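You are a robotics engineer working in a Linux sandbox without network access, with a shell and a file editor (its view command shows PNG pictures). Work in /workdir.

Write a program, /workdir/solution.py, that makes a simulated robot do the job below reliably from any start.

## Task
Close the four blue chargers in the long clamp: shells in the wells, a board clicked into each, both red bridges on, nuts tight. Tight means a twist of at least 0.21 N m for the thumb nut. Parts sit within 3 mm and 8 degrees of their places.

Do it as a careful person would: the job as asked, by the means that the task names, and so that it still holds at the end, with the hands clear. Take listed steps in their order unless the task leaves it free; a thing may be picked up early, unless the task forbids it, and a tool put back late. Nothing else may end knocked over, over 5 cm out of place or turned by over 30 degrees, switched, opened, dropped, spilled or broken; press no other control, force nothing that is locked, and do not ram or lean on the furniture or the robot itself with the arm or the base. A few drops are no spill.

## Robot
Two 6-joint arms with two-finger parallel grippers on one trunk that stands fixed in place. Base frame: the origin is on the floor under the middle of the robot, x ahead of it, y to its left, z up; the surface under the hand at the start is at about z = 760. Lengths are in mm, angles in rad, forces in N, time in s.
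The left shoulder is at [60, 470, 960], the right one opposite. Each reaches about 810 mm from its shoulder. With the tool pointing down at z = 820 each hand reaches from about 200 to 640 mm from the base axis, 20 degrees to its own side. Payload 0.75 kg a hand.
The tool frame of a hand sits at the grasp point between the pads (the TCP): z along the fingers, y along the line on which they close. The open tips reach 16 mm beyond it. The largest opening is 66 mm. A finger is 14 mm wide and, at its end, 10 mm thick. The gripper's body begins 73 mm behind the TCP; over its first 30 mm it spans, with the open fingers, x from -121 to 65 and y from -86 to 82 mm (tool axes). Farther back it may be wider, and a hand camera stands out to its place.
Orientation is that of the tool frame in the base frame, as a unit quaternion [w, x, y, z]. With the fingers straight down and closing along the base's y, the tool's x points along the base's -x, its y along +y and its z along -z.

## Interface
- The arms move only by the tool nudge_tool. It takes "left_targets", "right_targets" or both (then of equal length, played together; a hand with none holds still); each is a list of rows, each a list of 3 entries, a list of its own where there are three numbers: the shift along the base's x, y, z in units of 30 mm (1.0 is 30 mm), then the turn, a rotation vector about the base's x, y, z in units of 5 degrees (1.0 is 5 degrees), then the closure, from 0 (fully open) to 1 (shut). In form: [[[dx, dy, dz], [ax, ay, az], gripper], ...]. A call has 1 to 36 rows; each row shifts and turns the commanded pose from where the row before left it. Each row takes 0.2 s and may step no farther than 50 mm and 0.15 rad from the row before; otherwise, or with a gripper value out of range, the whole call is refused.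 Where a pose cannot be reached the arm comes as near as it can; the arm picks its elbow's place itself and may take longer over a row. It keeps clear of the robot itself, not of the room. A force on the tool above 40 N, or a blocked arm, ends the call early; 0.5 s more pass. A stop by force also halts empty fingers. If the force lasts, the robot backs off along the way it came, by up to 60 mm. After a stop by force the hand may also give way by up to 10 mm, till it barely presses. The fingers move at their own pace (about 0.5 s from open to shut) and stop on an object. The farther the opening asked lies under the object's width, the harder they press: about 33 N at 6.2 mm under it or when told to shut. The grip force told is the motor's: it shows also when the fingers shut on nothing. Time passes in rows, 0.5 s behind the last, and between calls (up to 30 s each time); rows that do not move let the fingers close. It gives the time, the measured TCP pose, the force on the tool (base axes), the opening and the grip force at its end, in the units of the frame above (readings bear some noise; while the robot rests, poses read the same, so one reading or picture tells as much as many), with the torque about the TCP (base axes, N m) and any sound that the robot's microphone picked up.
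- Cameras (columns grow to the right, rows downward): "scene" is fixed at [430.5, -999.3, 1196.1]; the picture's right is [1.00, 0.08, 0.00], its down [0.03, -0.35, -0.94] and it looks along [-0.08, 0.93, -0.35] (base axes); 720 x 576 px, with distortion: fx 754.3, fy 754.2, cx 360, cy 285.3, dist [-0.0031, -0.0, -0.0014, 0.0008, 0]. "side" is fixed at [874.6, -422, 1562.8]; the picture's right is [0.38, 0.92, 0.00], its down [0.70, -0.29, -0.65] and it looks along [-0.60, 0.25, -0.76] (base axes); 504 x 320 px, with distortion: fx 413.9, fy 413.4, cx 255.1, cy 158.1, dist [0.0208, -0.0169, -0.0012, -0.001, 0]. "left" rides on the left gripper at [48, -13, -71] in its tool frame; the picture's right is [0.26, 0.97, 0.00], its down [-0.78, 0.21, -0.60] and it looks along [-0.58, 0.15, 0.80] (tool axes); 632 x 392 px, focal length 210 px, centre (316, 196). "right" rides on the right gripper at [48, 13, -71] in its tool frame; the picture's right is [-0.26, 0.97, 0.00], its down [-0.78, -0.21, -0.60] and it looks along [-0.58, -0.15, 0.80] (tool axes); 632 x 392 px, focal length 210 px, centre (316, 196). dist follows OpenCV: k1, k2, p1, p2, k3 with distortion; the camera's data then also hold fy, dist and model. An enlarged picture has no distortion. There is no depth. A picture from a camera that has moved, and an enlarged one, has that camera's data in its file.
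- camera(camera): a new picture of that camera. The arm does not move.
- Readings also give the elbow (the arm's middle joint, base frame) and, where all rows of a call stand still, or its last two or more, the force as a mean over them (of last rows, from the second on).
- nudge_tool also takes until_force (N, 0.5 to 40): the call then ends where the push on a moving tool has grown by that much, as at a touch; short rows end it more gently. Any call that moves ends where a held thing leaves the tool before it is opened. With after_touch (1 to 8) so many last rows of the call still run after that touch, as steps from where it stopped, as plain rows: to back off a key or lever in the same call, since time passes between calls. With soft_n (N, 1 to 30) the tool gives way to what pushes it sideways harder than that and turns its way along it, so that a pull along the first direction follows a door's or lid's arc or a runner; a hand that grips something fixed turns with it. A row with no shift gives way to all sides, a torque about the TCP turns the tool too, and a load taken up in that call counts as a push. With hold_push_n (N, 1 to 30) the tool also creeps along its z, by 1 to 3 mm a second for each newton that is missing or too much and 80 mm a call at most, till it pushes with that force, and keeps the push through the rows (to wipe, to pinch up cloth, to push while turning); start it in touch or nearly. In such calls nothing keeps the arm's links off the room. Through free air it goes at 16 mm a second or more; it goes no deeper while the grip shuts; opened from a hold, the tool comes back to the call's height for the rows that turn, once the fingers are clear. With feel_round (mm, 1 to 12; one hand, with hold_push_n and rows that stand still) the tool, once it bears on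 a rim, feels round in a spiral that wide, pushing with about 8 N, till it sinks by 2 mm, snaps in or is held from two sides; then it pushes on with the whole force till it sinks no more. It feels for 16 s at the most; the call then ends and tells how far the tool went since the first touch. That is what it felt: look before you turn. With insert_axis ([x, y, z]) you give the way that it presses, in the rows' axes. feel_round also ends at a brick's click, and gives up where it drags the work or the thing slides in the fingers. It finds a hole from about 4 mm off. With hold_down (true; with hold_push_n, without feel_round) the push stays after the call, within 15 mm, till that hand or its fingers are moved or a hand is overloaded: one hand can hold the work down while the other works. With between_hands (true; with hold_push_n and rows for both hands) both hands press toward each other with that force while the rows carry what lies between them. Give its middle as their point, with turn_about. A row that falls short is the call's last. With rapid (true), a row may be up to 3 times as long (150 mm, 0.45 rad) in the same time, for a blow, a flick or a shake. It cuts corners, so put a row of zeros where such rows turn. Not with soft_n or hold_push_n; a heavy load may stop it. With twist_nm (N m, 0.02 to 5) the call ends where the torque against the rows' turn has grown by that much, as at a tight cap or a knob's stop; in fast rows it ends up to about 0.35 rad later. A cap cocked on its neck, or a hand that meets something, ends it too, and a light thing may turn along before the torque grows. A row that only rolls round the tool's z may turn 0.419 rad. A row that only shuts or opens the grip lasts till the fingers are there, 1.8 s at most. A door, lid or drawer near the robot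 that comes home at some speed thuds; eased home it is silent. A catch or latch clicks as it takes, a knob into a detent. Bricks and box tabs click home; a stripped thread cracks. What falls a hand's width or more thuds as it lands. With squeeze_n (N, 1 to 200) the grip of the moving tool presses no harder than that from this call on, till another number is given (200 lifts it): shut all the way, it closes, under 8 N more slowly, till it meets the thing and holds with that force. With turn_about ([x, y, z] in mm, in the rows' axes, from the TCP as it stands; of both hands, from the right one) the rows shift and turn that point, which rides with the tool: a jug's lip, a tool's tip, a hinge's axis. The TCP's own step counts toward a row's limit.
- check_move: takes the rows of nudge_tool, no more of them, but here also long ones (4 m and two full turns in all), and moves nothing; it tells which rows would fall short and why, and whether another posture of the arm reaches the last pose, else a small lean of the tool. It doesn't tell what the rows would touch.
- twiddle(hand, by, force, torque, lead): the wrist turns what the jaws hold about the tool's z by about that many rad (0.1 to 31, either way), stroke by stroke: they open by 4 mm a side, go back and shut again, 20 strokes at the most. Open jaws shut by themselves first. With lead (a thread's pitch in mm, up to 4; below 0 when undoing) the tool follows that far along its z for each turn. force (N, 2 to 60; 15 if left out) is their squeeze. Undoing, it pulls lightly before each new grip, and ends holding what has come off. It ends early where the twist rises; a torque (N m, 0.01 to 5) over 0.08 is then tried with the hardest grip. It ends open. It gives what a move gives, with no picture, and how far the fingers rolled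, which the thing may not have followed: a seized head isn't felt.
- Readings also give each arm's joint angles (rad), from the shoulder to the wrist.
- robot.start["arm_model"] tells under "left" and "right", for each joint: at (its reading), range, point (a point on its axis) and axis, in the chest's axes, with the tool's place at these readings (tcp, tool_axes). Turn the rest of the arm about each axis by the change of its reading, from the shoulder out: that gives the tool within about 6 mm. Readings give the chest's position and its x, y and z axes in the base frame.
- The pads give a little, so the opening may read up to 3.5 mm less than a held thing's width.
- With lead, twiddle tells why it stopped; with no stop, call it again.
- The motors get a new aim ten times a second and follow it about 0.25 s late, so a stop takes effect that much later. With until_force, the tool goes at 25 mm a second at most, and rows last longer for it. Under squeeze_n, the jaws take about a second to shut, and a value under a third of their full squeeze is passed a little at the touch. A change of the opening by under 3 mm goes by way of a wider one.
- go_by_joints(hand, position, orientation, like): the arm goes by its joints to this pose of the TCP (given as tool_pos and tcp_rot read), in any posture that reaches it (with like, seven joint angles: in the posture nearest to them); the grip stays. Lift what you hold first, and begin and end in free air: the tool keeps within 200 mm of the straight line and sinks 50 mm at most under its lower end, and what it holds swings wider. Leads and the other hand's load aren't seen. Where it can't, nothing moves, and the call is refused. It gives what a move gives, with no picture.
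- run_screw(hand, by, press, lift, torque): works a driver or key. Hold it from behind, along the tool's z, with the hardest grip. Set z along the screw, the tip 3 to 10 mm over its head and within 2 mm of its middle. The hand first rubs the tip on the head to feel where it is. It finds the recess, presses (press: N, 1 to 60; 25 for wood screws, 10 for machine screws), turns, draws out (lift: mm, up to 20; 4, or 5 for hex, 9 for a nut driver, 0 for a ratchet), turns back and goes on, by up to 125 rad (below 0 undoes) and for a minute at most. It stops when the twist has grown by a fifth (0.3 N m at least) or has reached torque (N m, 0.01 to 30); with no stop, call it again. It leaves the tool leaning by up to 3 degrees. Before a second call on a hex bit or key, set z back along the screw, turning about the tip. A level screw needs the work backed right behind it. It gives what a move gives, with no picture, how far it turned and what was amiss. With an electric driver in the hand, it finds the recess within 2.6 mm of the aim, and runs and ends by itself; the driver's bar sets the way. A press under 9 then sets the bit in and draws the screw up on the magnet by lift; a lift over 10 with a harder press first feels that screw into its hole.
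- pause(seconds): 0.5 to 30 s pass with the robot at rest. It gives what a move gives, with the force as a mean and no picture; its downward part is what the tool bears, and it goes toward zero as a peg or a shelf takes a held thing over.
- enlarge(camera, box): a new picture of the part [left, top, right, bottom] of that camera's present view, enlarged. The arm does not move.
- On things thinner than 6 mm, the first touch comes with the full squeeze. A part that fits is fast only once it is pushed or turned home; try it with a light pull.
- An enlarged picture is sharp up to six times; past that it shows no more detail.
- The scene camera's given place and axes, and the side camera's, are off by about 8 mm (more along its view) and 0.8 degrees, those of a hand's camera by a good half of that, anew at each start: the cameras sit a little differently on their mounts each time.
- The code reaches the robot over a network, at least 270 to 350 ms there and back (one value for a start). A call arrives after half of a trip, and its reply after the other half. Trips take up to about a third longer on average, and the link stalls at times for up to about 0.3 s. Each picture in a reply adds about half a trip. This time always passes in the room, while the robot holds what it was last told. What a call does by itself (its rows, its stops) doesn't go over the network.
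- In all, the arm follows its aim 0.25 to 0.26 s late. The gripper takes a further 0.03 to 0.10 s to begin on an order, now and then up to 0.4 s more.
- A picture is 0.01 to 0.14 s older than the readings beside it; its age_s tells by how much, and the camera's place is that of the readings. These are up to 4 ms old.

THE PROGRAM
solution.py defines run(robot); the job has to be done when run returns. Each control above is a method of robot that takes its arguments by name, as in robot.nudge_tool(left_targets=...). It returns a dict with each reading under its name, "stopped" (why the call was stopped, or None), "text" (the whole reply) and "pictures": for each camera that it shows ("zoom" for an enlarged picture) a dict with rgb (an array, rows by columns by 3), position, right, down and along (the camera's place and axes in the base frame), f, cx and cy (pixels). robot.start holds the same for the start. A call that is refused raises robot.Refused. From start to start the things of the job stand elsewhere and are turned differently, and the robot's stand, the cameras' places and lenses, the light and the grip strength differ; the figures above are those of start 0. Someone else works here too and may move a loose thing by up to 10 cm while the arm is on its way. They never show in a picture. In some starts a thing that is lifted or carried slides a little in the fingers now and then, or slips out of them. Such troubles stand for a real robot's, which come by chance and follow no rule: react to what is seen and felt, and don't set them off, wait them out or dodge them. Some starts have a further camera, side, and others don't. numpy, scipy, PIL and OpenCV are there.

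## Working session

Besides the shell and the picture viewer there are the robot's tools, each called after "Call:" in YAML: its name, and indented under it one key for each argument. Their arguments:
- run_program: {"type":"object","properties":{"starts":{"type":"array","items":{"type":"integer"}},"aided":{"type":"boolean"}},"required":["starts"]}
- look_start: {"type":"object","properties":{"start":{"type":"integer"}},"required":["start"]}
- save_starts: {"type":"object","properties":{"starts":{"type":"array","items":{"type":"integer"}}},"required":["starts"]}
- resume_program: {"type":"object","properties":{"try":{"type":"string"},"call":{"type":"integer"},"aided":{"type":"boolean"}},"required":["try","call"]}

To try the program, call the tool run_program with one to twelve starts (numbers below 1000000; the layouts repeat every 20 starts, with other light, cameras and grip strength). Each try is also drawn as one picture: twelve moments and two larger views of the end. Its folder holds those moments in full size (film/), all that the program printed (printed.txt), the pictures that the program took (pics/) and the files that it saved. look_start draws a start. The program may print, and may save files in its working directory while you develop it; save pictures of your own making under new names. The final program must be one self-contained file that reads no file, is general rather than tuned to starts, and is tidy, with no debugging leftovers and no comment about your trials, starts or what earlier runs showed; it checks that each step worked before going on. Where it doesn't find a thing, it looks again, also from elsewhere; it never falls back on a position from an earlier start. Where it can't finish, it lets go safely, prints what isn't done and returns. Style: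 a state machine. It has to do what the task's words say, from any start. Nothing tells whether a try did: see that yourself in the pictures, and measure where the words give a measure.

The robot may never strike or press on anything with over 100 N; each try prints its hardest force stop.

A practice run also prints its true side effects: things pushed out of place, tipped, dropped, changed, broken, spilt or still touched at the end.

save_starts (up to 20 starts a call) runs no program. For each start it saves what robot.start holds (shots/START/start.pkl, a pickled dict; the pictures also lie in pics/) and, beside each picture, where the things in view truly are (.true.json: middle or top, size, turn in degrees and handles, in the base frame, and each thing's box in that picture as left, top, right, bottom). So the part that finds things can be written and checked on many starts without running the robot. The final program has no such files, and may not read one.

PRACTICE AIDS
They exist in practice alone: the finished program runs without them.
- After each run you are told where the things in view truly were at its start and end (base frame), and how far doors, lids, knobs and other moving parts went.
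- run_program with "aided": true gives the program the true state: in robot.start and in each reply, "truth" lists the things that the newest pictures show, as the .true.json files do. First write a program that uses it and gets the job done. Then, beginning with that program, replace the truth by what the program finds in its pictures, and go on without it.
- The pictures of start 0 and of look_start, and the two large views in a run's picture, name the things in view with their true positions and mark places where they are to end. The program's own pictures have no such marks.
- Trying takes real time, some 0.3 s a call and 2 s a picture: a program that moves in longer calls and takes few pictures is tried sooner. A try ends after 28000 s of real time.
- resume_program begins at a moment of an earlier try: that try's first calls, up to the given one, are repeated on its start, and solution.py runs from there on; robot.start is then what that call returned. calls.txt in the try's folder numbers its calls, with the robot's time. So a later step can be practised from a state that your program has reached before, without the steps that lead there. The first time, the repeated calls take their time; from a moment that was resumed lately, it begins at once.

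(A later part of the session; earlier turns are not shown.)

View /workdir/runs/002_start0/film.png

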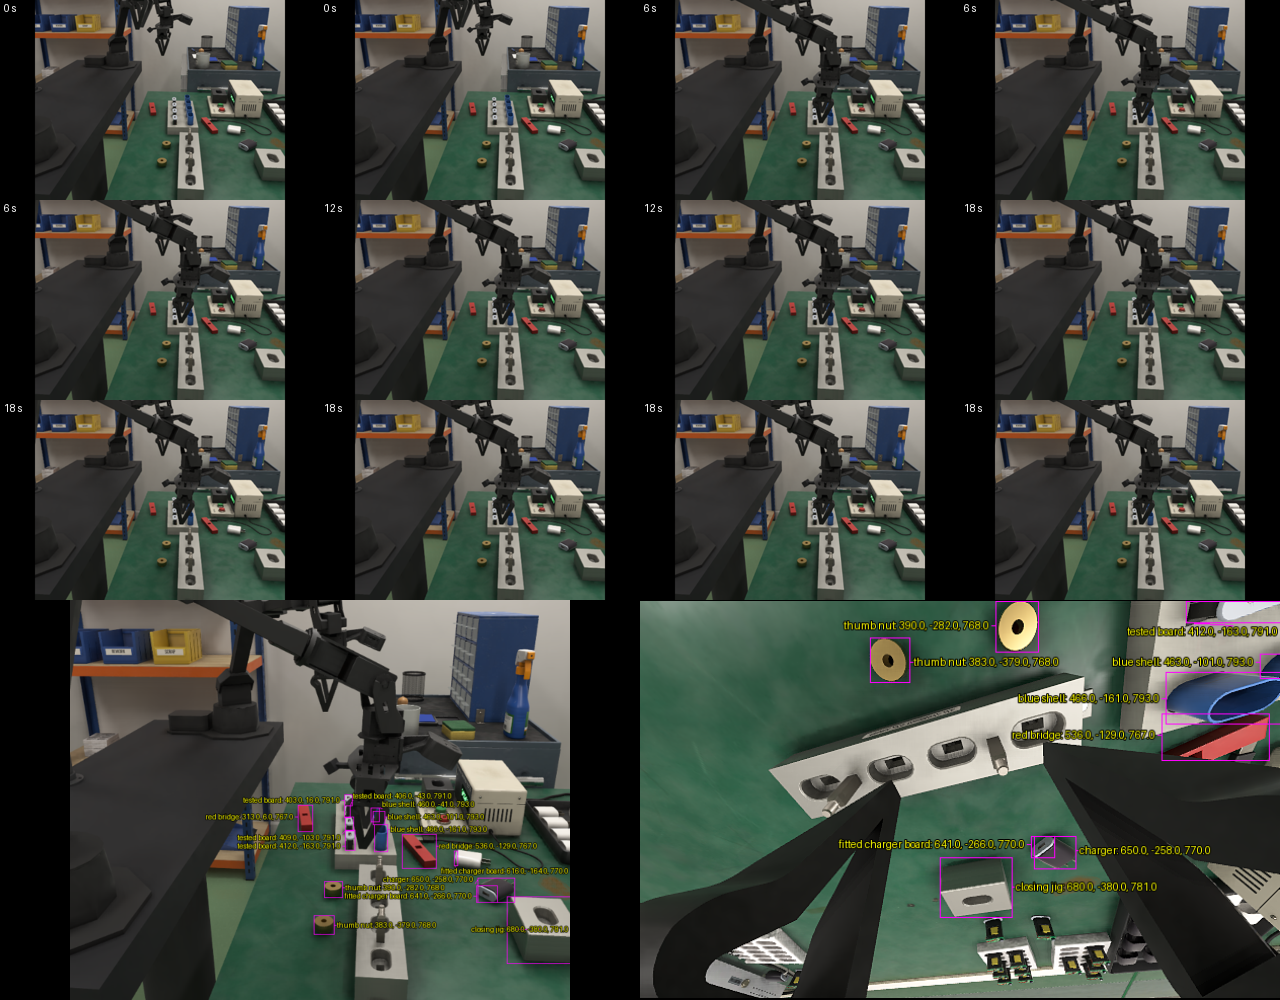

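View /workdir/runs/002_start0/pics/004_zoom.png

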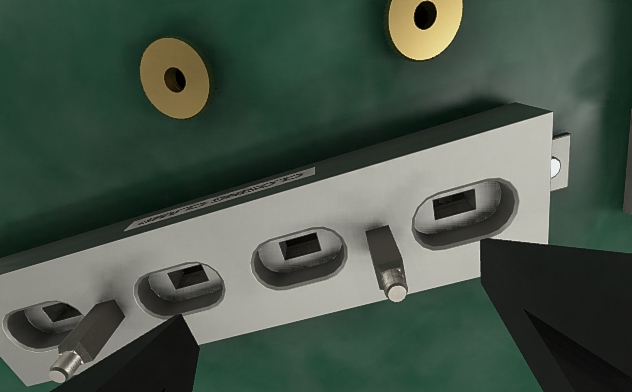

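View /workdir/runs/002_start0/pics/018_zoom.png

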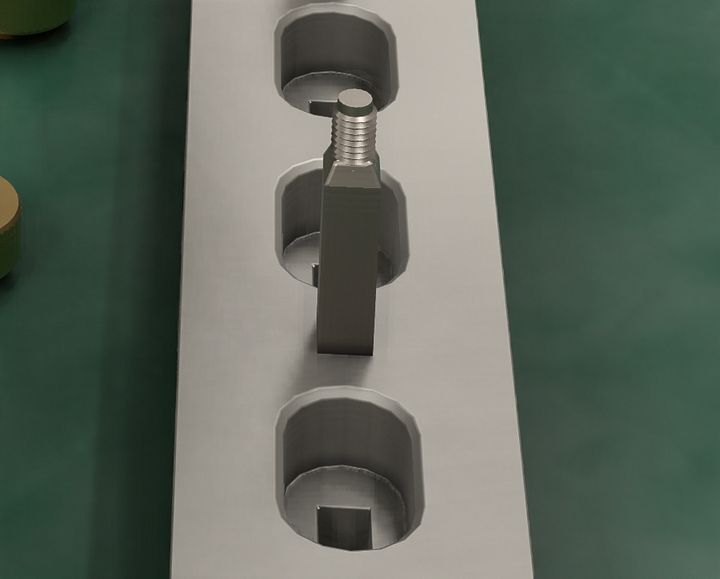

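```bash
cd /workdir; mkdir -p dev; cat > dev/xlib.py <<'E'
import numpy as np, pickle, time, cv2
from scipy.spatial.transform import Rotation as Rot
np.set_printoptions(precision=2,suppress=True,linewidth=200)
def T(R=np.eye(3),p=(0,0,0)):
    M=np.eye(4); M[:3,:3]=R; M[:3,3]=p; return M
def rv(v): return Rot.from_rotvec(v).as_matrix()
def rx(d): return rv([np.radians(d),0,0])
def ry(d): return rv([0,np.radians(d),0])
def rz(d): return rv([0,0,np.radians(d)])
DOWN=np.diag([-1.,1,-1])
def pose(r,h):
    q=r[h+'_tcp_rot']
    return T(Rot.from_quat([*q[1:],q[0]]).as_matrix(),r[h+'_tool_pos'])
class X:
    def __init__(s,robot):
        s.robot=robot; s.r=robot.start; s.log=[]
        s.cmd={h:pose(s.r,h) for h in('left','right')}
        s.g={h:0. for h in s.cmd}
        s.n=0
    def call(s,name,**k):
        r=getattr(s.robot,name)(**k)
        if 'right_tool_pos' in r: s.r=r
        e=dict(name=name,args=k,reply={a:b for a,b in r.items() if a!='pictures'},cmd={h:m.copy() for h,m in s.cmd.items()},r={a:b for a,b in s.r.items() if a not in('pictures','text')})
        for c,p in r.get('pictures',{}).items():
            s.n+=1
            e['pic']={a:b for a,b in p.items() if a!='rgb'}; e['file']=f'p{s.n:03d}.png'
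            cv2.imwrite(e['file'],p['rgb'][:,:,::-1])
        s.log.append(e)
        return r
    def rows(s,h,M,g,step=25,astep=6):
        d=M[:3,3]-s.cmd[h][:3,3]; w=np.degrees(Rot.from_matrix(M[:3,:3]@s.cmd[h][:3,:3].T).as_rotvec())
        n=int(max(np.linalg.norm(d)/step,np.linalg.norm(w)/astep))+1
        s.cmd[h]=M.copy()
        return [[list(d/n/30),list(w/n/5),g] for i in range(n)]
    def go(s,h,R,p,g=None,step=25,still=1,quiet=False,**k):
        if g is not None: s.g[h]=g
        rows=s.rows(h,T(R,p),s.g[h],step)+[[[0,0,0],[0,0,0],s.g[h]]]*still
        for i in range(0,len(rows),36):
            r=s.call('nudge_tool',**{h+'_targets':rows[i:i+36]},**k)
        if not quiet: s.show(h)
        return r
    def show(s,h):
        r=s.r; M=pose(r,h)
        print(h,r['t'],'cmd',s.cmd[h][:3,3],'err',M[:3,3]-s.cmd[h][:3,3],np.degrees(Rot.from_matrix(M[:3,:3]@s.cmd[h][:3,:3].T).as_rotvec()),'F',r[h+'_contact_force'],'w',r[h+'_width'],r[h+'_finger_force'],r['stopped'])
    def grip(s,h,g,**k):
        return s.go(h,s.cmd[h][:3,:3],s.cmd[h][:3,3],g,**k)
    def cam(s,c):
        r=s.call('camera',camera=c); print('   pic',s.n,c); return r['pictures'][c]
    def zoom(s,c,box):
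        r=s.call('enlarge',camera=c,box=[int(round(b)) for b in box]); print('   pic',s.n,c,box); return r['pictures']['zoom']
    def zoom_at(s,c,P,k):
        p=s.robot.start['pictures'][c]; v=np.array(P)-p['position']
        u=p['cx']+p['f']*(v@p['right'])/(v@p['along']); w=p['cy']+p['f']*(v@p['down'])/(v@p['along'])
        H,W=p['rgb'].shape[:2]
        u=np.clip(u,W/k/2,W-W/k/2); w=np.clip(w,H/k/2,H-H/k/2)
        return s.zoom(c,[u-W/k/2,w-H/k/2,u+W/k/2,w+H/k/2])
    def save(s):
        pickle.dump(s.log,open('log.pkl','wb'))
def run(robot):
    x=X(robot)
    try: main(x)
    finally: x.save()
E
cat > dev/e1.py <<'E'
def main(x):
    h='right'
    for R,p in [(DOWN,(420,-300,1000)),(DOWN,(420,-100,950)),(DOWN,(440,-200,920)),(DOWN,(440,-330,900)),(DOWN,(470,-400,900)),
                (rz(45)@DOWN,(440,-330,920)),(rz(90)@DOWN,(445,-380,900)),(rz(90)@DOWN,(445,-300,900)),(rz(90)@DOWN,(445,-200,900)),
                (rz(90)@DOWN,(445,-100,900)),(rx(20)@rz(90)@DOWN,(445,-40,900)),(rz(90)@DOWN,(420,-150,1000)),(DOWN,(420,-150,1000)),
                (rz(-45)@DOWN,(440,-250,920)),(rz(-90)@DOWN,(445,-350,900)),(rz(-90)@DOWN,(445,-280,900)),(rz(-90)@DOWN,(445,-200,900)),(rz(-90)@DOWN,(445,-100,900)),
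                (rx(30)@rz(-90)@DOWN,(445,-350,920)),(rx(30)@rz(-90)@DOWN,(445,-280,920)),(rx(30)@rz(-90)@DOWN,(445,-200,920)),(rx(30)@rz(-90)@DOWN,(445,-100,920)),
                (rx(30)@rz(-90)@DOWN,(445,-40,900)),(rx(30)@rz(-90)@DOWN,(445,20,900)),(rz(-90)@DOWN,(350,-250,950)),(DOWN,(350,-300,900)),(ry(-30)@DOWN,(400,-300,900))]:
        x.go(h,R,p,still=3)
        x.cam(h)
        x.zoom(h,[158,20,474,216])
    x.go(h,DOWN,(380,-330,900))
    x.zoom_at('scene',(380,-330,960),2.5)
    x.go(h,rz(90)@DOWN,(380,-330,900))
    x.zoom_at('scene',(380,-330,960),2.5)
    for g in (0,0.25,0.5,0.7,1):
        x.grip(h,g,still=3)
        x.zoom(h,[200,100,440,249])
    x.zoom_at('scene',(380,-330,930),5)
    x.zoom_at('scene',(445,-100,800),6)
E
cat dev/xlib.py dev/e1.py > solution.py
```

```text
(no output)
```

Call:
run_program:
  starts: [12]
  aided: true

```text
start 12: the program ran to its end; ended at 125 s after 97 calls; force stops 0; side effects: none; picture: runs/003_start12/film.png
truly, at the start (base frame, mm): blue shell middle [472.0, 80.0, 793.0], turned -90.0 degrees; blue shell middle [472.0, 20.0, 793.0], turned -90.0 degrees; blue shell middle [472.0, -40.0, 793.0], turned -90.0 degrees; blue shell middle [472.0, -100.0, 793.0], turned -90.0 degrees; red bridge middle [331.0, -9.0, 767.0], turned 129.0 degrees; red bridge middle [340.0, -194.0, 767.0], turned 157.0 degrees; tested board middle [418.0, 80.0, 791.0], turned -90.0 degrees; tested board middle [418.0, 20.0, 791.0], turned -90.0 degrees; tested board middle [418.0, -40.0, 791.0], turned -90.0 degrees; tested board middle [418.0, -100.0, 791.0], turned -90.0 degrees; thumb nut middle [302.0, -388.0, 768.0], turned 41.0 degrees; thumb nut middle [364.0, -403.0, 768.0], turned -41.0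 degrees; grey kit tray middle [445.0, -10.0, 774.0], turned -90.0 degrees; fitted charger board middle [617.0, -114.0, 770.0], turned -105.0 degrees; fitted charger board middle [641.0, -216.0, 770.0], turned -50.0 degrees; charger middle [628.0, -117.0, 770.0], turned -105.0 degrees
truly, at the end (base frame, mm): blue shell middle [472.0, 80.0, 793.0], turned -90.0 degrees; blue shell middle [472.0, 20.0, 793.0], turned -90.0 degrees; blue shell middle [472.0, -40.0, 793.0], turned -90.0 degrees; blue shell middle [472.0, -100.0, 793.0], turned -90.0 degrees; red bridge middle [331.0, -9.0, 767.0], turned 129.0 degrees; red bridge middle [340.0, -194.0, 767.0], turned 157.0 degrees; tested board middle [418.0, 80.0, 791.0], turned -90.0 degrees; tested board middle [418.0, 20.0, 791.0], turned -90.0 degrees; tested board middle [418.0, -40.0, 791.0], turned -90.0 degrees; tested board middle [418.0, -100.0, 791.0], turned -90.0 degrees; thumb nut middle [302.0, -388.0, 768.0], turned 41.0 degrees; thumb nut middle [364.0, -403.0, 768.0], turned -41.0 degrees; fitted charger board middle [641.0, -216.0, 770.0], turned -50.0 degrees; charger middle [650.0, -208.0, 770.0], turned -50.0 degrees; closing jig middle [680.0, -330.0, 781.0], turned -90.0 degrees; fitted charger board middle [617.0, -114.0, 770.0], turned -105.0 degrees
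truly, parts that move: tester power button slides from 0 (shut) to 3 (open) mm: -0 at the start, -0 to -0 on the way, -0 at the end; test button slides from 0 (shut) to 3 (open) mm: -0 at the start, -0 to -0 on the way, -0 at the end
2.5 cmd [ 445. -100.  920.] err [-1.4 -2.9 -1.1] [-1.26  0.01 -0.33] F [-5.5, -4.0, -1.2] w 65.8 0.0 None
   pic 43 right
   pic 44 right [158, 20, 474, 216]
right 85.7 cmd [445. -40. 900.] err [-2.9 -2.8 -2. ] [-1.59  0.3  -0.17] F [-6.9, -6.6, 0.1] w 65.8 0.2 None
   pic 45 right
   pic 46 right [158, 20, 474, 216]
right 88.9 cmd [445.  20. 900.] err [-0.5 -3.4 -3.6] [-1.59 -0.02 -0.26] F [-8.8, -9.6, -1.7] w 65.8 0.2 None
   pic 47 right
   pic 48 right [158, 20, 474, 216]
right 93.8 cmd [ 350. -250.  950.] err [-4.4  1.9 -6.1] [-1.38  0.57  0.16] F [5.5, 5.7, -0.3] w 65.8 0.1 None
   pic 49 right
   pic 50 right [158, 20, 474, 216]
right 99.4 cmd [ 350. -300.  900.] err [-2.3  0.5 -0.8] [-0.46  0.69  0.  ] F [4.2, 1.6, 0.0] w 65.8 0.0 None
   pic 51 right
   pic 52 right [158, 20, 474, 216]
right 102.9 cmd [ 400. -300.  900.] err [-0.9 -1.3 -4.7] [-0.28  0.82  0.16] F [4.3, 3.3, -0.4] w 65.8 0.0 None
   pic 53 right
   pic 54 right [158, 20, 474, 216]
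right 106.1 cmd [ 380. -330.  900.] err [-5.6  0.1  3.2] [ 0.57 -0.34  0.11] F [-5.8, -1.7, -0.8] w 65.8 0.2 None
   pic 55 scene [np.float64(237.9838551784406), np.float64(166.47982614813526), np.float64(525.9838551784405), np.float64(396.87982614813524)]
right 110.8 cmd [ 380. -330.  900.] err [-4.5 -1.3  3.4] [0.41 1.38 0.16] F [-6.5, -1.4, -2.0] w 65.8 0.0 None
   pic 56 scene [np.float64(237.9838551784406), np.float64(166.47982614813526), np.float64(525.9838551784405), np.float64(396.87982614813524)]
right 113.0 cmd [ 380. -330.  900.] err [-4.  -1.1  3.6] [0.41 1.22 0.16] F [-4.2, -0.7, -0.8] w 65.8 0.1 None
   pic 57 right [200, 100, 440, 249]
right 115.5 cmd [ 380. -330.  900.] err [-3.7 -0.5  3.9] [0.41 1.22 0.  ] F [-4.3, -1.6, -1.1] w 50.0 0.1 None
   pic 58 right [200, 100, 440, 249]
right 117.9 cmd [ 380. -330.  900.] err [-3.4 -0.3  4. ] [0.49 1.13 0.  ] F [-3.3, -1.5, 0.8] w 32.9 0.1 None
   pic 59 right [200, 100, 440, 249]
right 120.3 cmd [ 380. -330.  900.] err [-3.3 -0.2  3.9] [0.49 1.13 0.  ] F [-1.7, 0.2, 2.1] w 19.7 0.0 None
   pic 60 right [200, 100, 440, 249]
right 122.7 cmd [ 380. -330.  900.] err [-3.3 -0.1  3.9] [0.57 1.22 0.  ] F [-2.2, 0.1, 0.0] w 0.0 19.8 None
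   pic 61 right [200, 100, 440, 249]
   pic 62 scene [np.float64(309.59670174827465), np.float64(253.9627930698774), np.float64(453.59670174827465), np.float64(369.1627930698774)]
   pic 63 scene [np.float64(339.1388024580059), np.float64(275.0181139467172), np.float64(459.1388024580059), np.float64(371.0181139467172)]
```

```bash
cd /workdir; grep -v pic runs/003_start12/printed.txt | head -30; cat > dev/mont.py <<'E'
import sys,cv2,numpy as np
def mont(files,out,cols=3,scale=1,labels=None):
    ims=[cv2.imread(f) if isinstance(f,str) else f for f in files]
    H=max(i.shape[0] for i in ims);W=max(i.shape[1] for i in ims)
    L=[]
    for k,(f,i) in enumerate(zip(files,ims)):
        c=np.zeros((H,W,3),np.uint8); c[:i.shape[0],:i.shape[1]]=i
        lab=labels[k] if labels else (f.split('/')[-1][:-4] if isinstance(f,str) else str(k))
        cv2.putText(c,lab,(5,20),0,0.6,(0,255,255),2); L.append(c)
    while len(L)%cols: L.append(np.zeros((H,W,3),np.uint8))
    m=np.vstack([np.hstack(L[i:i+cols]) for i in range(0,len(L),cols)])
    if scale!=1: m=cv2.resize(m,None,fx=scale,fy=scale,interpolation=cv2.INTER_AREA)
    cv2.imwrite(out,m)
if __name__=='__main__':
    d=sys.argv[1]; cols=int(sys.argv[2]); sc=float(sys.argv[3])
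    mont([f'{d}/p{int(n):03d}.png' for n in sys.argv[4:]],'/workdir/tmp/m.png',cols,sc)
E
python3 dev/mont.py runs/003_start12 4 0.75 1 3 7 9 13 15 17 19 29 31 33 35 37 41 45 53
```

```text
right 2.4 cmd [ 420. -300. 1000.] err [-1.  -0.2  8.3] [ 0.46 -0.57 -0.11] F [0.8, 1.4, 3.1] w 65.8 0.0 None
right 6.7 cmd [ 420. -100.  950.] err [-1.9 -1.7 -0.4] [ 0.11 -0.11 -0.11] F [-7.4, -8.2, -2.2] w 65.8 0.0 None
right 10.3 cmd [ 440. -200.  920.] err [ -2.5  -2.2 -11.4] [-0.8   1.15 -0.11] F [7.1, 5.0, -1.1] w 65.8 0.1 None
right 14.1 cmd [ 440. -330.  900.] err [-2.9 -2.5 -6.9] [-0.11  1.15  0.  ] F [6.8, 2.8, -1.1] w 65.8 0.0 None
right 17.4 cmd [ 470. -400.  900.] err [-3.1  0.4 -0.6] [ 0.46 -0.23 -0.11] F [-7.5, -0.9, -0.3] w 65.8 0.1 None
right 21.6 cmd [ 440. -330.  920.] err [-2.7 -2.6 -9. ] [ 0.21  2.19 -0.33] F [3.6, 1.2, -3.2] w 65.8 0.1 None
right 25.8 cmd [ 445. -380.  900.] err [-4.3  0.8 -4.4] [0.32 2.59 0.16] F [5.9, 1.4, -0.1] w 65.8 0.0 None
right 29.1 cmd [ 445. -300.  900.] err [-4.5 -3.5  0.1] [0.49 1.46 0.  ] F [-6.7, -3.1, -0.6] w 65.8 0.1 None
right 32.7 cmd [ 445. -200.  900.] err [-3.7 -6.3 -1.4] [0.32 1.46 0.  ] F [-7.1, -4.5, 0.0] w 65.8 0.0 None
right 36.3 cmd [ 445. -100.  900.] err [-3.9 -3.4 -2.7] [0.24 1.54 0.  ] F [-8.5, -7.7, -1.7] w 65.8 0.3 None
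right 39.7 cmd [445. -40. 900.] err [-4.7 -0.5 -5.5] [-0.29  1.55  0.52] F [5.0, 3.6, 1.6] w 65.8 0.0 None
right 43.6 cmd [ 420. -150. 1000.] err [ -1.2   1.1 -15.7] [-1.05  2.84  0.16] F [2.6, 2.5, -1.4] w 65.8 0.1 None
right 49.2 cmd [ 420. -150. 1000.] err [ -0.8  -0.2 -14.1] [-0.92  1.15  0.11] F [6.1, 4.8, 0.1] w 65.8 0.0 None
right 53.3 cmd [ 440. -250.  920.] err [ -1.7   0.6 -10.3] [-1.16  1.1   0.44] F [7.6, 5.8, 0.1] w 65.8 0.1 None
right 57.5 cmd [ 445. -350.  900.] err [-4.2 -0.2 -7.6] [-1.3   1.3   0.49] F [7.7, 2.8, -0.9] w 65.8 0.0 None
right 60.7 cmd [ 445. -280.  900.] err [-5.7 -3.3  2.7] [-0.89 -0.08  0.16] F [-6.6, -2.7, -1.8] w 65.8 0.0 None
right 64.1 cmd [ 445. -200.  900.] err [-5.6 -3.1  0.6] [-0.97 -0.   -0.  ] F [-6.9, -5.3, -0.2] w 65.8 0.3 None
right 67.7 cmd [ 445. -100.  900.] err [-4.7 -3.4 -0.3] [-1.13 -0.   -0.  ] F [-8.2, -8.0, -1.0] w 65.8 0.0 None
right 72.4 cmd [ 445. -350.  920.] err [-1.2 -0.3 -6.3] [-1.34  1.22 -0.18] F [6.6, 0.8, -1.6] w 65.8 0.1 None
right 75.6 cmd [ 445. -280.  920.] err [-4.7 -3.5  0.9] [-1.26  0.28 -0.09] F [-5.8, -1.8, -0.2] w 65.8 0.1 None
right 79.0 cmd [ 445. -200.  920.] err [-4.3 -3.1 -1.4] [-1.34  0.4  -0.23] F [-6.2, -2.3, -0.2] w 65.8 0.1 None
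right 82.5 cmd [ 445. -100.  920.] err [-1.4 -2.9 -1.1] [-1.26  0.01 -0.33] F [-5.5, -4.0, -1.2] w 65.8 0.0 None
right 85.7 cmd [445. -40. 900.] err [-2.9 -2.8 -2. ] [-1.59  0.3  -0.17] F [-6.9, -6.6, 0.1] w 65.8 0.2 None
right 88.9 cmd [445.  20. 900.] err [-0.5 -3.4 -3.6] [-1.59 -0.02 -0.26] F [-8.8, -9.6, -1.7] w 65.8 0.2 None
right 93.8 cmd [ 350. -250.  950.] err [-4.4  1.9 -6.1] [-1.38  0.57  0.16] F [5.5, 5.7, -0.3] w 65.8 0.1 None
right 99.4 cmd [ 350. -300.  900.] err [-2.3  0.5 -0.8] [-0.46  0.69  0.  ] F [4.2, 1.6, 0.0] w 65.8 0.0 None
right 102.9 cmd [ 400. -300.  900.] err [-0.9 -1.3 -4.7] [-0.28  0.82  0.16] F [4.3, 3.3, -0.4] w 65.8 0.0 None
right 106.1 cmd [ 380. -330.  900.] err [-5.6  0.1  3.2] [ 0.57 -0.34  0.11] F [-5.8, -1.7, -0.8] w 65.8 0.2 None
right 110.8 cmd [ 380. -330.  900.] err [-4.5 -1.3  3.4] [0.41 1.38 0.16] F [-6.5, -1.4, -2.0] w 65.8 0.0 None
right 113.0 cmd [ 380. -330.  900.] err [-4.  -1.1  3.6] [0.41 1.22 0.16] F [-4.2, -0.7, -0.8] w 65.8 0.1 None
```

View /workdir/tmp/m.png

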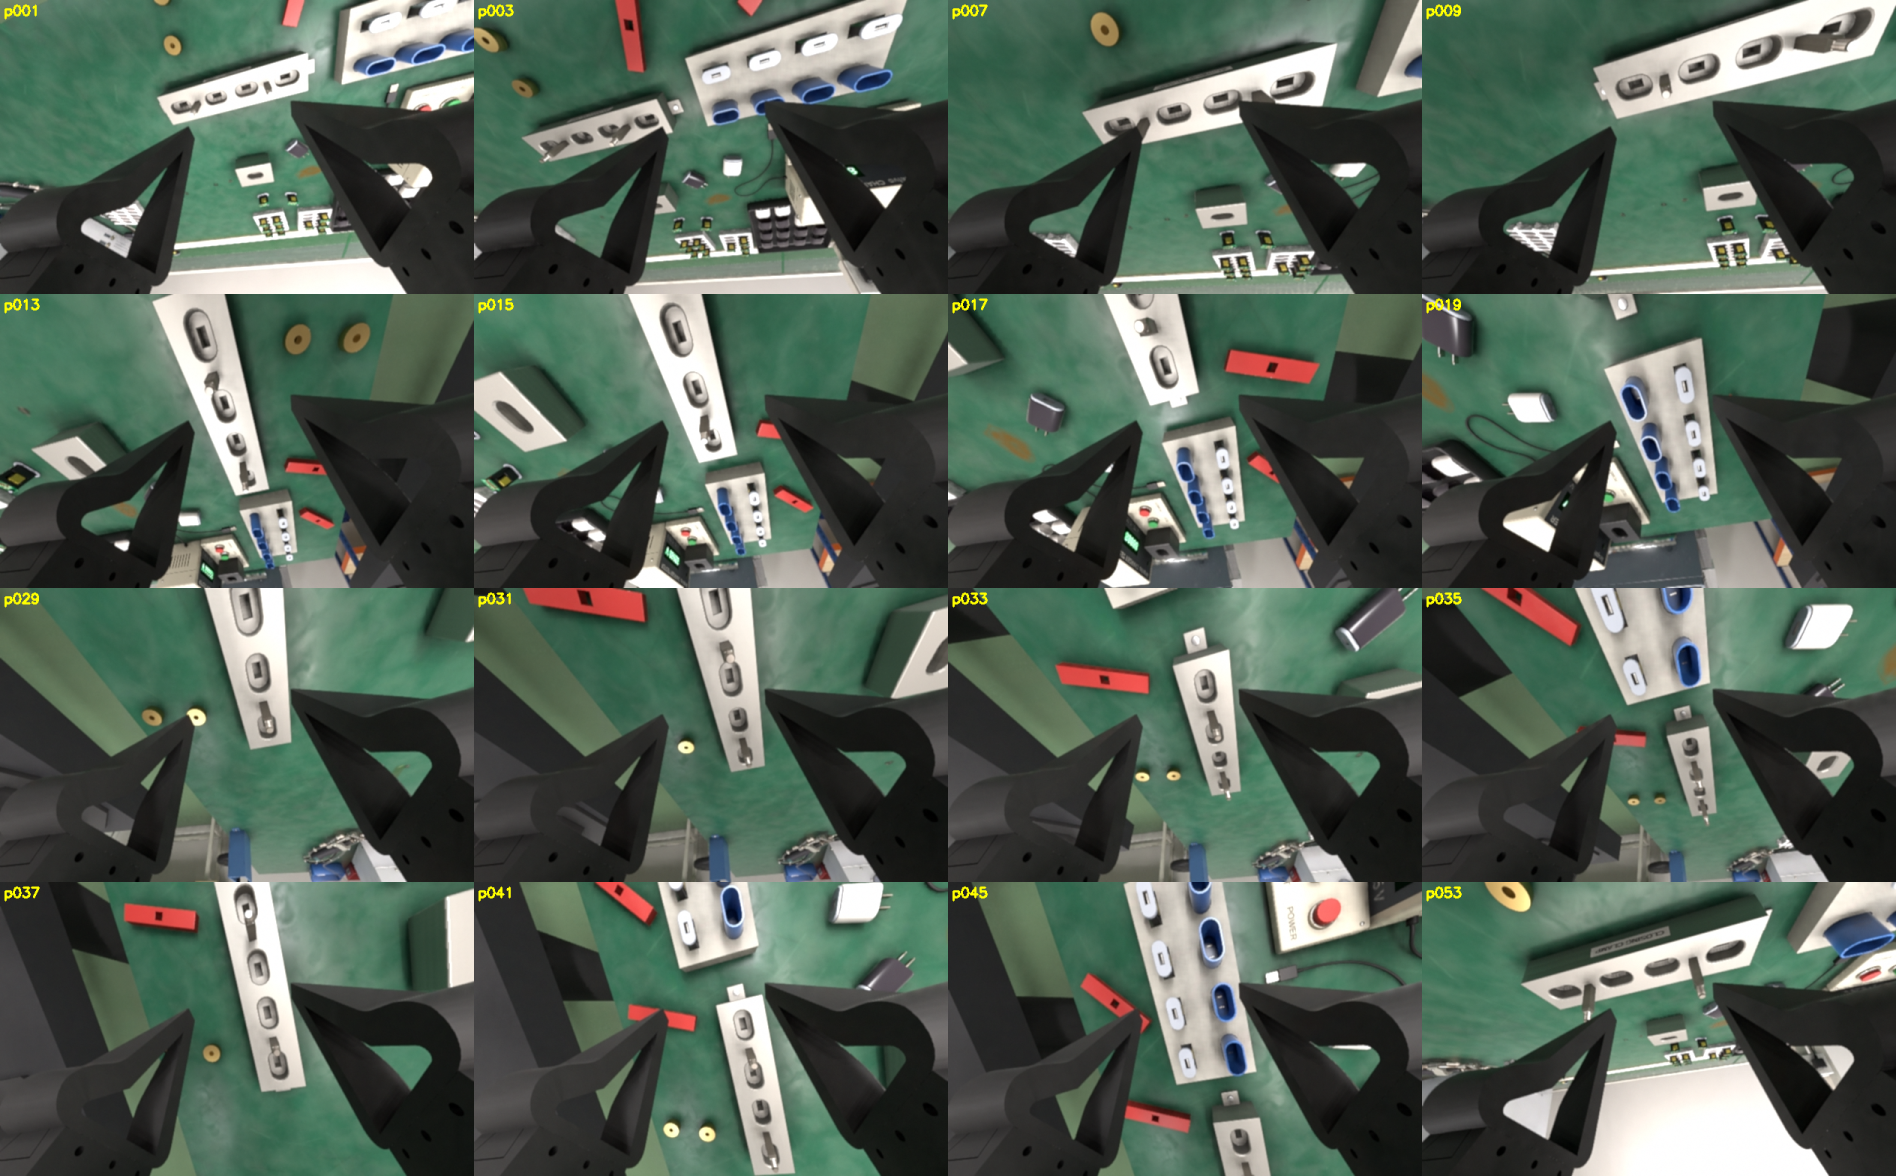

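```bash
cd /workdir; python3 dev/mont.py runs/003_start12 3 0.9 55 56 62 57 59 61 63 46 48
```

```text
(no output)
```

View /workdir/tmp/m.png

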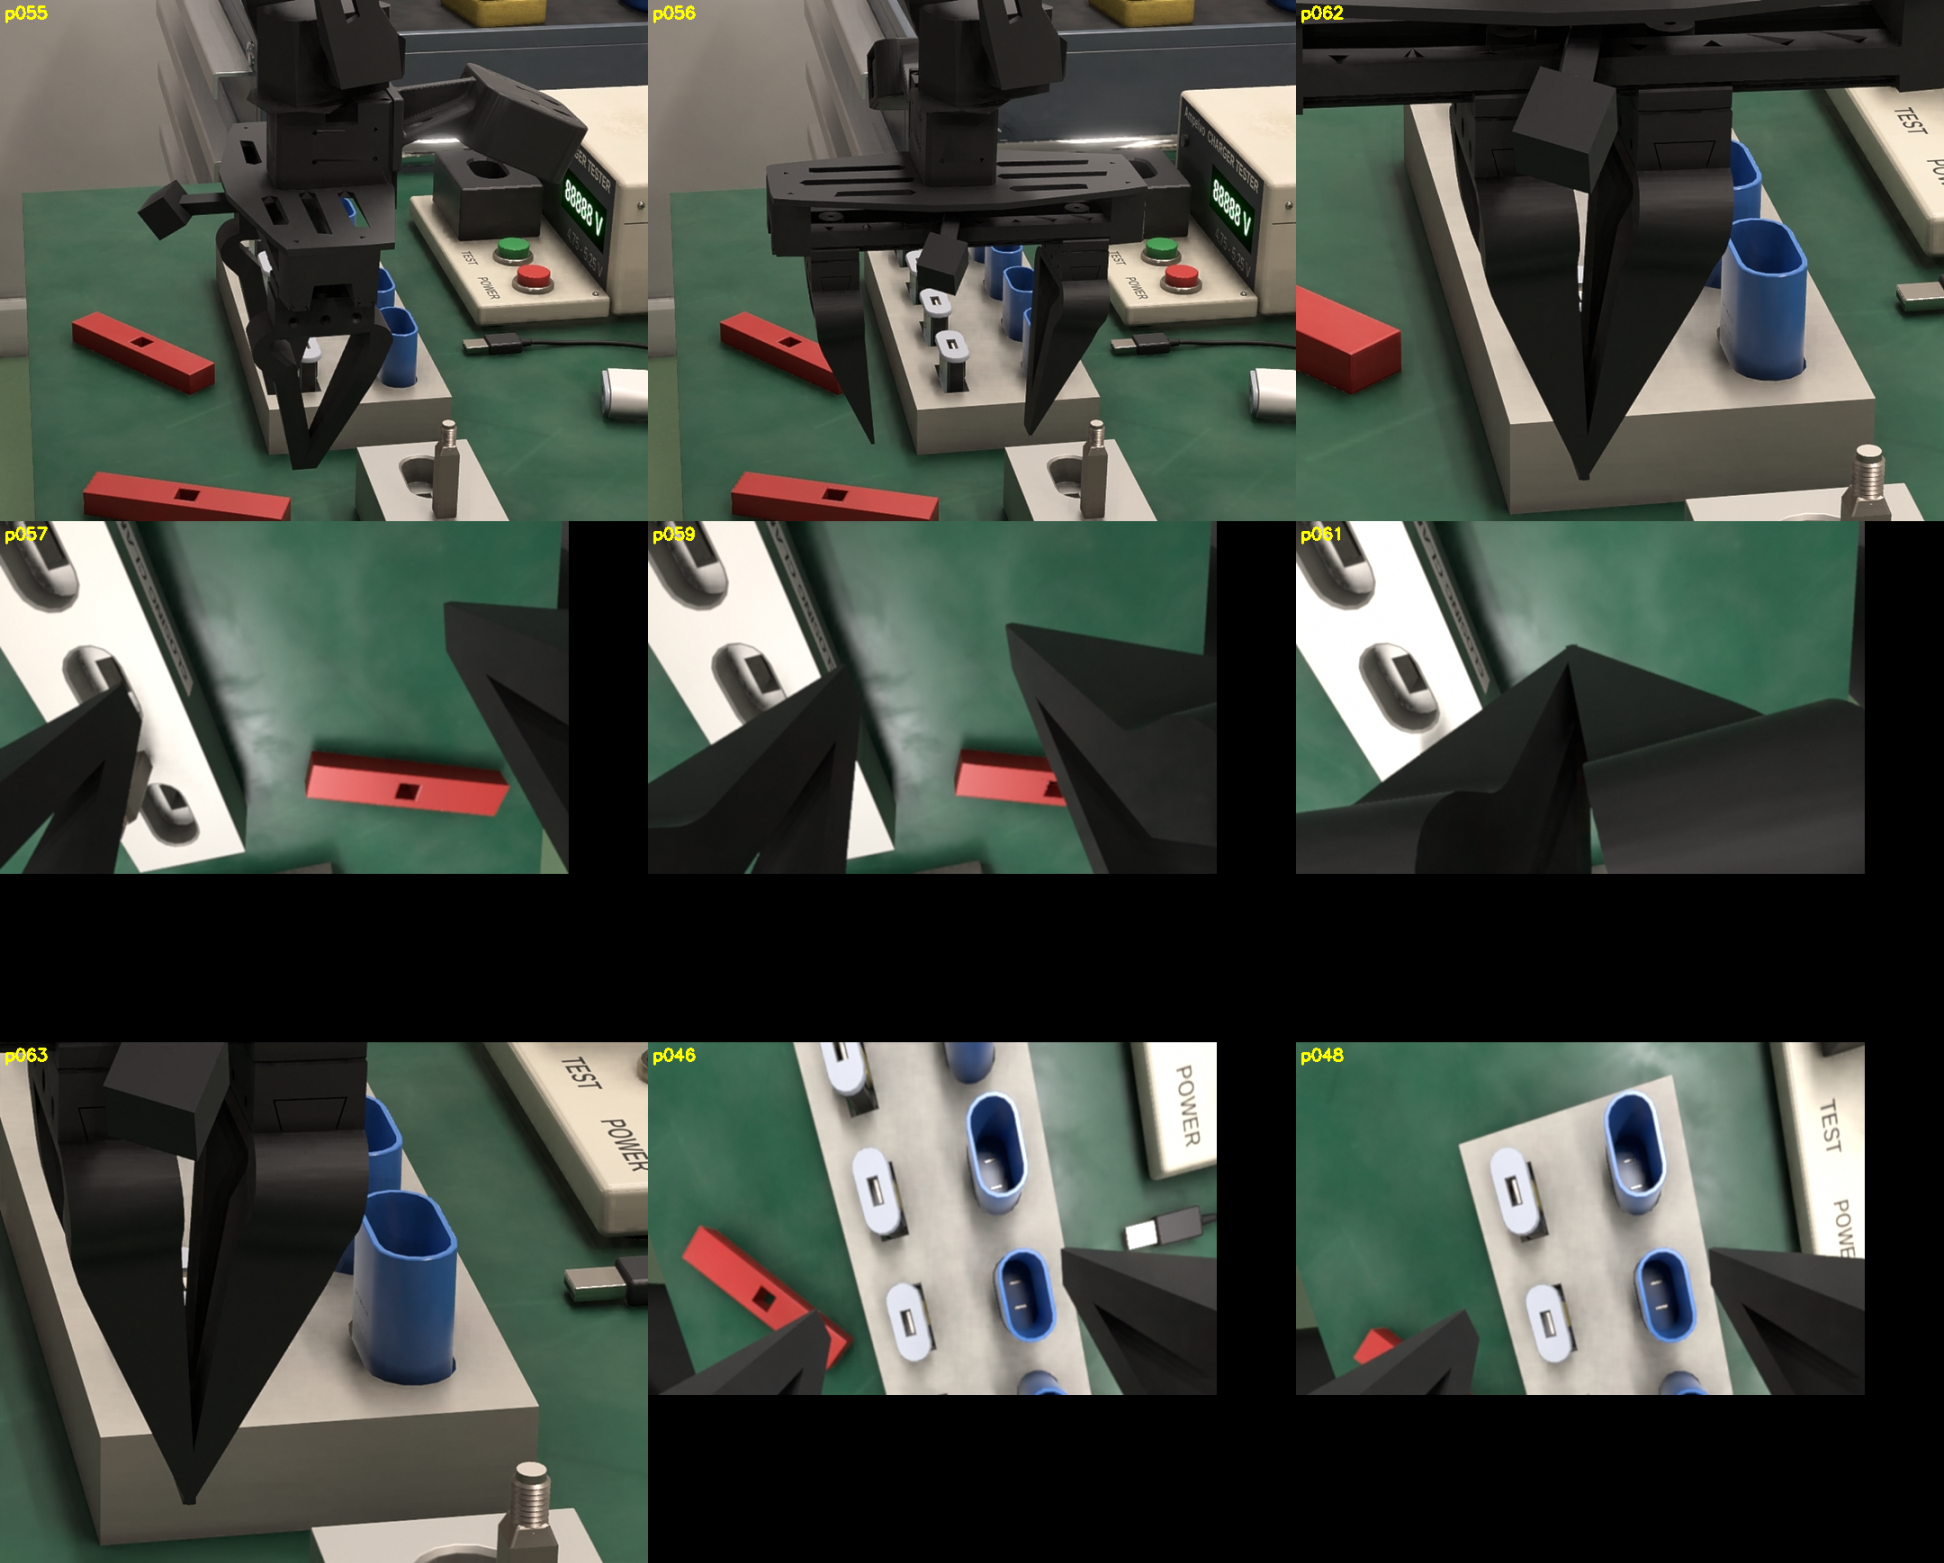

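```bash
cd /workdir; cat > dev/tools.py <<'E'
import numpy as np, pickle, cv2, json, glob
from scipy.spatial.transform import Rotation as Rot
from mont import mont
np.set_printoptions(precision=2,suppress=True,linewidth=200)
def T(R=np.eye(3),p=(0,0,0)):
    M=np.eye(4); M[:3,:3]=R; M[:3,3]=p; return M
def rv(v): return Rot.from_rotvec(v).as_matrix()
def rx(d): return rv([np.radians(d),0,0])
def ry(d): return rv([0,np.radians(d),0])
def rz(d): return rv([0,0,np.radians(d)])
inv=np.linalg.inv
def ap(M,P): return np.asarray(P,float)@M[:3,:3].T+M[:3,3]
def six(M): return np.r_[M[:3,3],np.degrees(Rot.from_matrix(M[:3,:3]).as_rotvec())]
def unsix(v): return T(rv(np.radians(v[3:6])),v[:3])
def pose(r,h):
    q=r[h+'_tcp_rot']
    return T(Rot.from_quat([*q[1:],q[0]]).as_matrix(),r[h+'_tool_pos'])
def campose(p):
    R=np.array([p['right'],p['down'],p['along']]).T
    u,_,vt=np.linalg.svd(R)
    return T(u@vt,p['position'])
class Pic:
    def __init__(s,p,bgr,e=None):
        s.M=campose(p); s.f=p['f']; s.c=np.array([p['cx'],p['cy']])-.5; s.bgr=bgr; s.e=e
    def proj(s,Pc): return Pc[...,:2]/Pc[...,2:]*s.f+s.c
    def ray(s,uv):
        uv=np.asarray(uv,float); return np.concatenate([(uv-s.c)/s.f,np.ones(uv.shape[:-1]+(1,))],-1)
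    def onplane(s,uv,z,M=None):
        M=s.M if M is None else M
        d=s.ray(uv)@M[:3,:3].T
        return M[:3,3]+d*((z-M[2,3])/d[...,2:])
def load(run):
    log=pickle.load(open(f'{run}/log.pkl','rb')); out={}
    for e in log:
        if 'file' in e:
            out[int(e['file'][1:-4])]=Pic(e['pic'],cv2.imread(f"{run}/{e['file']}"),e)
    return out
def crop(img,box,k,grid=10):
    x0,y0,x1,y1=box
    c=cv2.resize(img[y0:y1,x0:x1],None,fx=k,fy=k,interpolation=cv2.INTER_CUBIC)
    for x in range(-(-x0//grid)*grid,x1,grid):
        X=int((x-x0+.5)*k); cv2.line(c,(X,0),(X,8),(0,255,255)); 
        if x%(grid*5)==0: cv2.putText(c,str(x),(X-10,22),0,.4,(0,255,255))
    for y in range(-(-y0//grid)*grid,y1,grid):
        Y=int((y-y0+.5)*k); cv2.line(c,(0,Y),(8,Y),(0,255,255))
        if y%(grid*5)==0: cv2.putText(c,str(y),(10,Y+4),0,.4,(0,255,255))
    return c
def ortho(pic,M,z,x0,x1,y0,y1,k):
    # top view of plane z in the frame where camera pose is M ; columns: x, rows: -y
    xs=np.arange(x0,x1,1/k); ys=np.arange(y1,y0,-1/k)
    X,Y=np.meshgrid(xs,ys); P=np.stack([X,Y,np.full_like(X,z)],-1)
    uv=pic.proj(ap(inv(M),P)).astype(np.float32)
    c=cv2.remap(pic.bgr,uv[...,0],uv[...,1],cv2.INTER_CUBIC)
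    for x in range(int(np.ceil(x0/5))*5,int(x1),5):
        X=int(round((x-x0)*k)); cv2.line(c,(X,0),(X,8 if x%10 else 14),(0,0,255))
        if x%20==0: cv2.putText(c,str(x),(X-10,26),0,.4,(0,0,255))
    for y in range(int(np.ceil(y0/5))*5,int(y1),5):
        Y=int(round((y1-y)*k)); cv2.line(c,(0,Y),(8 if y%10 else 14,Y),(0,0,255))
        if y%20==0: cv2.putText(c,str(y),(16,Y+4),0,.4,(0,0,255))
    return c
E
cd dev; python3 - <<'E'
from tools import *
P=load('../runs/003_start12')
cv2.imwrite('../tmp/m.png',crop(P[3].bgr,(40,0,600,240),3))
E
```

```text
(no output)
```

View /workdir/tmp/m.png

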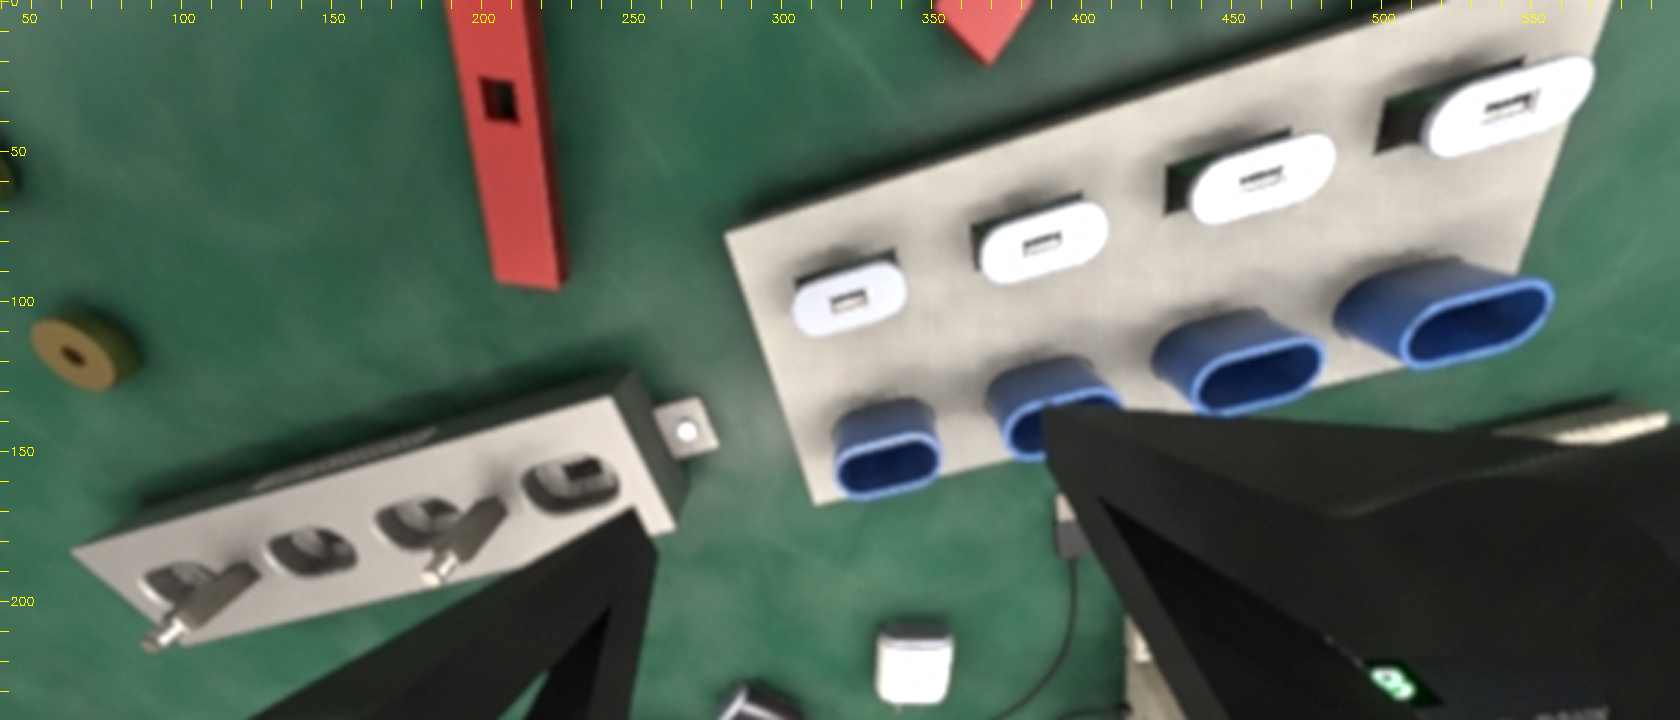

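```bash
cd /workdir/dev; python3 - <<'E'
from tools import *
P=load('../runs/003_start12')
p=P[3]
def px(a): return (np.array(a,float)+.5)/3-.5+[40,0]
W=np.array([(418,-100,811),(418,-40,811),(418,20,811),(418,80,811),(472,-100,822),(472,20,822),(472,80,822),(392.5,-135,789),(497.5,-135,789),(364,-403,776),(340,-194,775)],float)
U=px([(850,299),(1044,242),(1263,179),(1509,107),(888,467),(1258,376),(1478,324),(724,234),(816,505),(73,355),(500,100)])
from scipy.optimize import least_squares
for freef in (0,1):
    f0=p.f
    def res(v):
        p.f=f0*(1+freef*v[6]); return (p.proj(ap(inv(p.M@unsix(v)),W))-U).ravel()
    r=least_squares(res,np.zeros(7)); print(r.x,r.fun,p.f)
    p.f=f0
    if not freef: M=p.M@unsix(r.x)
print(M[:3,3],p.M[:3,3],six(M@inv(p.M))[3:])
for z in (790,795,800):
    print(z,p.onplane(px([(72,550),(612,396),(676,530),(190,645),(571,485),(311,551)]),z,M))
print(p.onplane(px([(632,372),(688,487)]),760,M))
E
```

```text
[-0.1   5.29 -1.32 -0.06 -1.42 -0.32  0.  ] [-0.33  0.09  0.04  0.06 -0.1  -0.25  0.08 -0.28 -0.16 -0.14  0.48  0.3  -0.36  0.15  0.85 -0.1  -0.2  -0.1  -0.07 -0.23 -0.26  0.49] 209.6
[-0.04  5.2  -1.73 -0.08 -1.44 -0.32  0.  ] [-0.33  0.09  0.03  0.07 -0.11 -0.23  0.07 -0.27 -0.15 -0.15  0.5   0.29 -0.33  0.14  0.84 -0.1  -0.19 -0.13 -0.07 -0.24 -0.26  0.5 ] 209.99380161534765
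[ 373.41  -89.8  1024.12] [ 370.1  -88.8 1019.9] [-1.3   0.29 -0.59]
790 [[ 432.11 -471.71  790.  ]
 [ 431.82 -196.72  790.  ]
 [ 493.41 -197.34  790.  ]
 [ 493.22 -468.63  790.  ]
 [ 461.75 -231.12  790.  ]
 [ 461.09 -363.59  790.  ]]
795 [[ 430.85 -463.55  795.  ]
 [ 430.57 -194.44  795.  ]
 [ 490.85 -195.05  795.  ]
 [ 490.66 -460.54  795.  ]
 [ 459.87 -228.1   795.  ]
 [ 459.22 -357.74  795.  ]]
800 [[ 429.6  -455.39  800.  ]
 [ 429.32 -192.16  800.  ]
 [ 488.29 -192.75  800.  ]
 [ 488.1  -452.45  800.  ]
 [ 457.98 -225.09  800.  ]
 [ 457.34 -351.89  800.  ]]
[[ 432.18 -197.45  760.  ]
 [ 488.33 -195.97  760.  ]]
```

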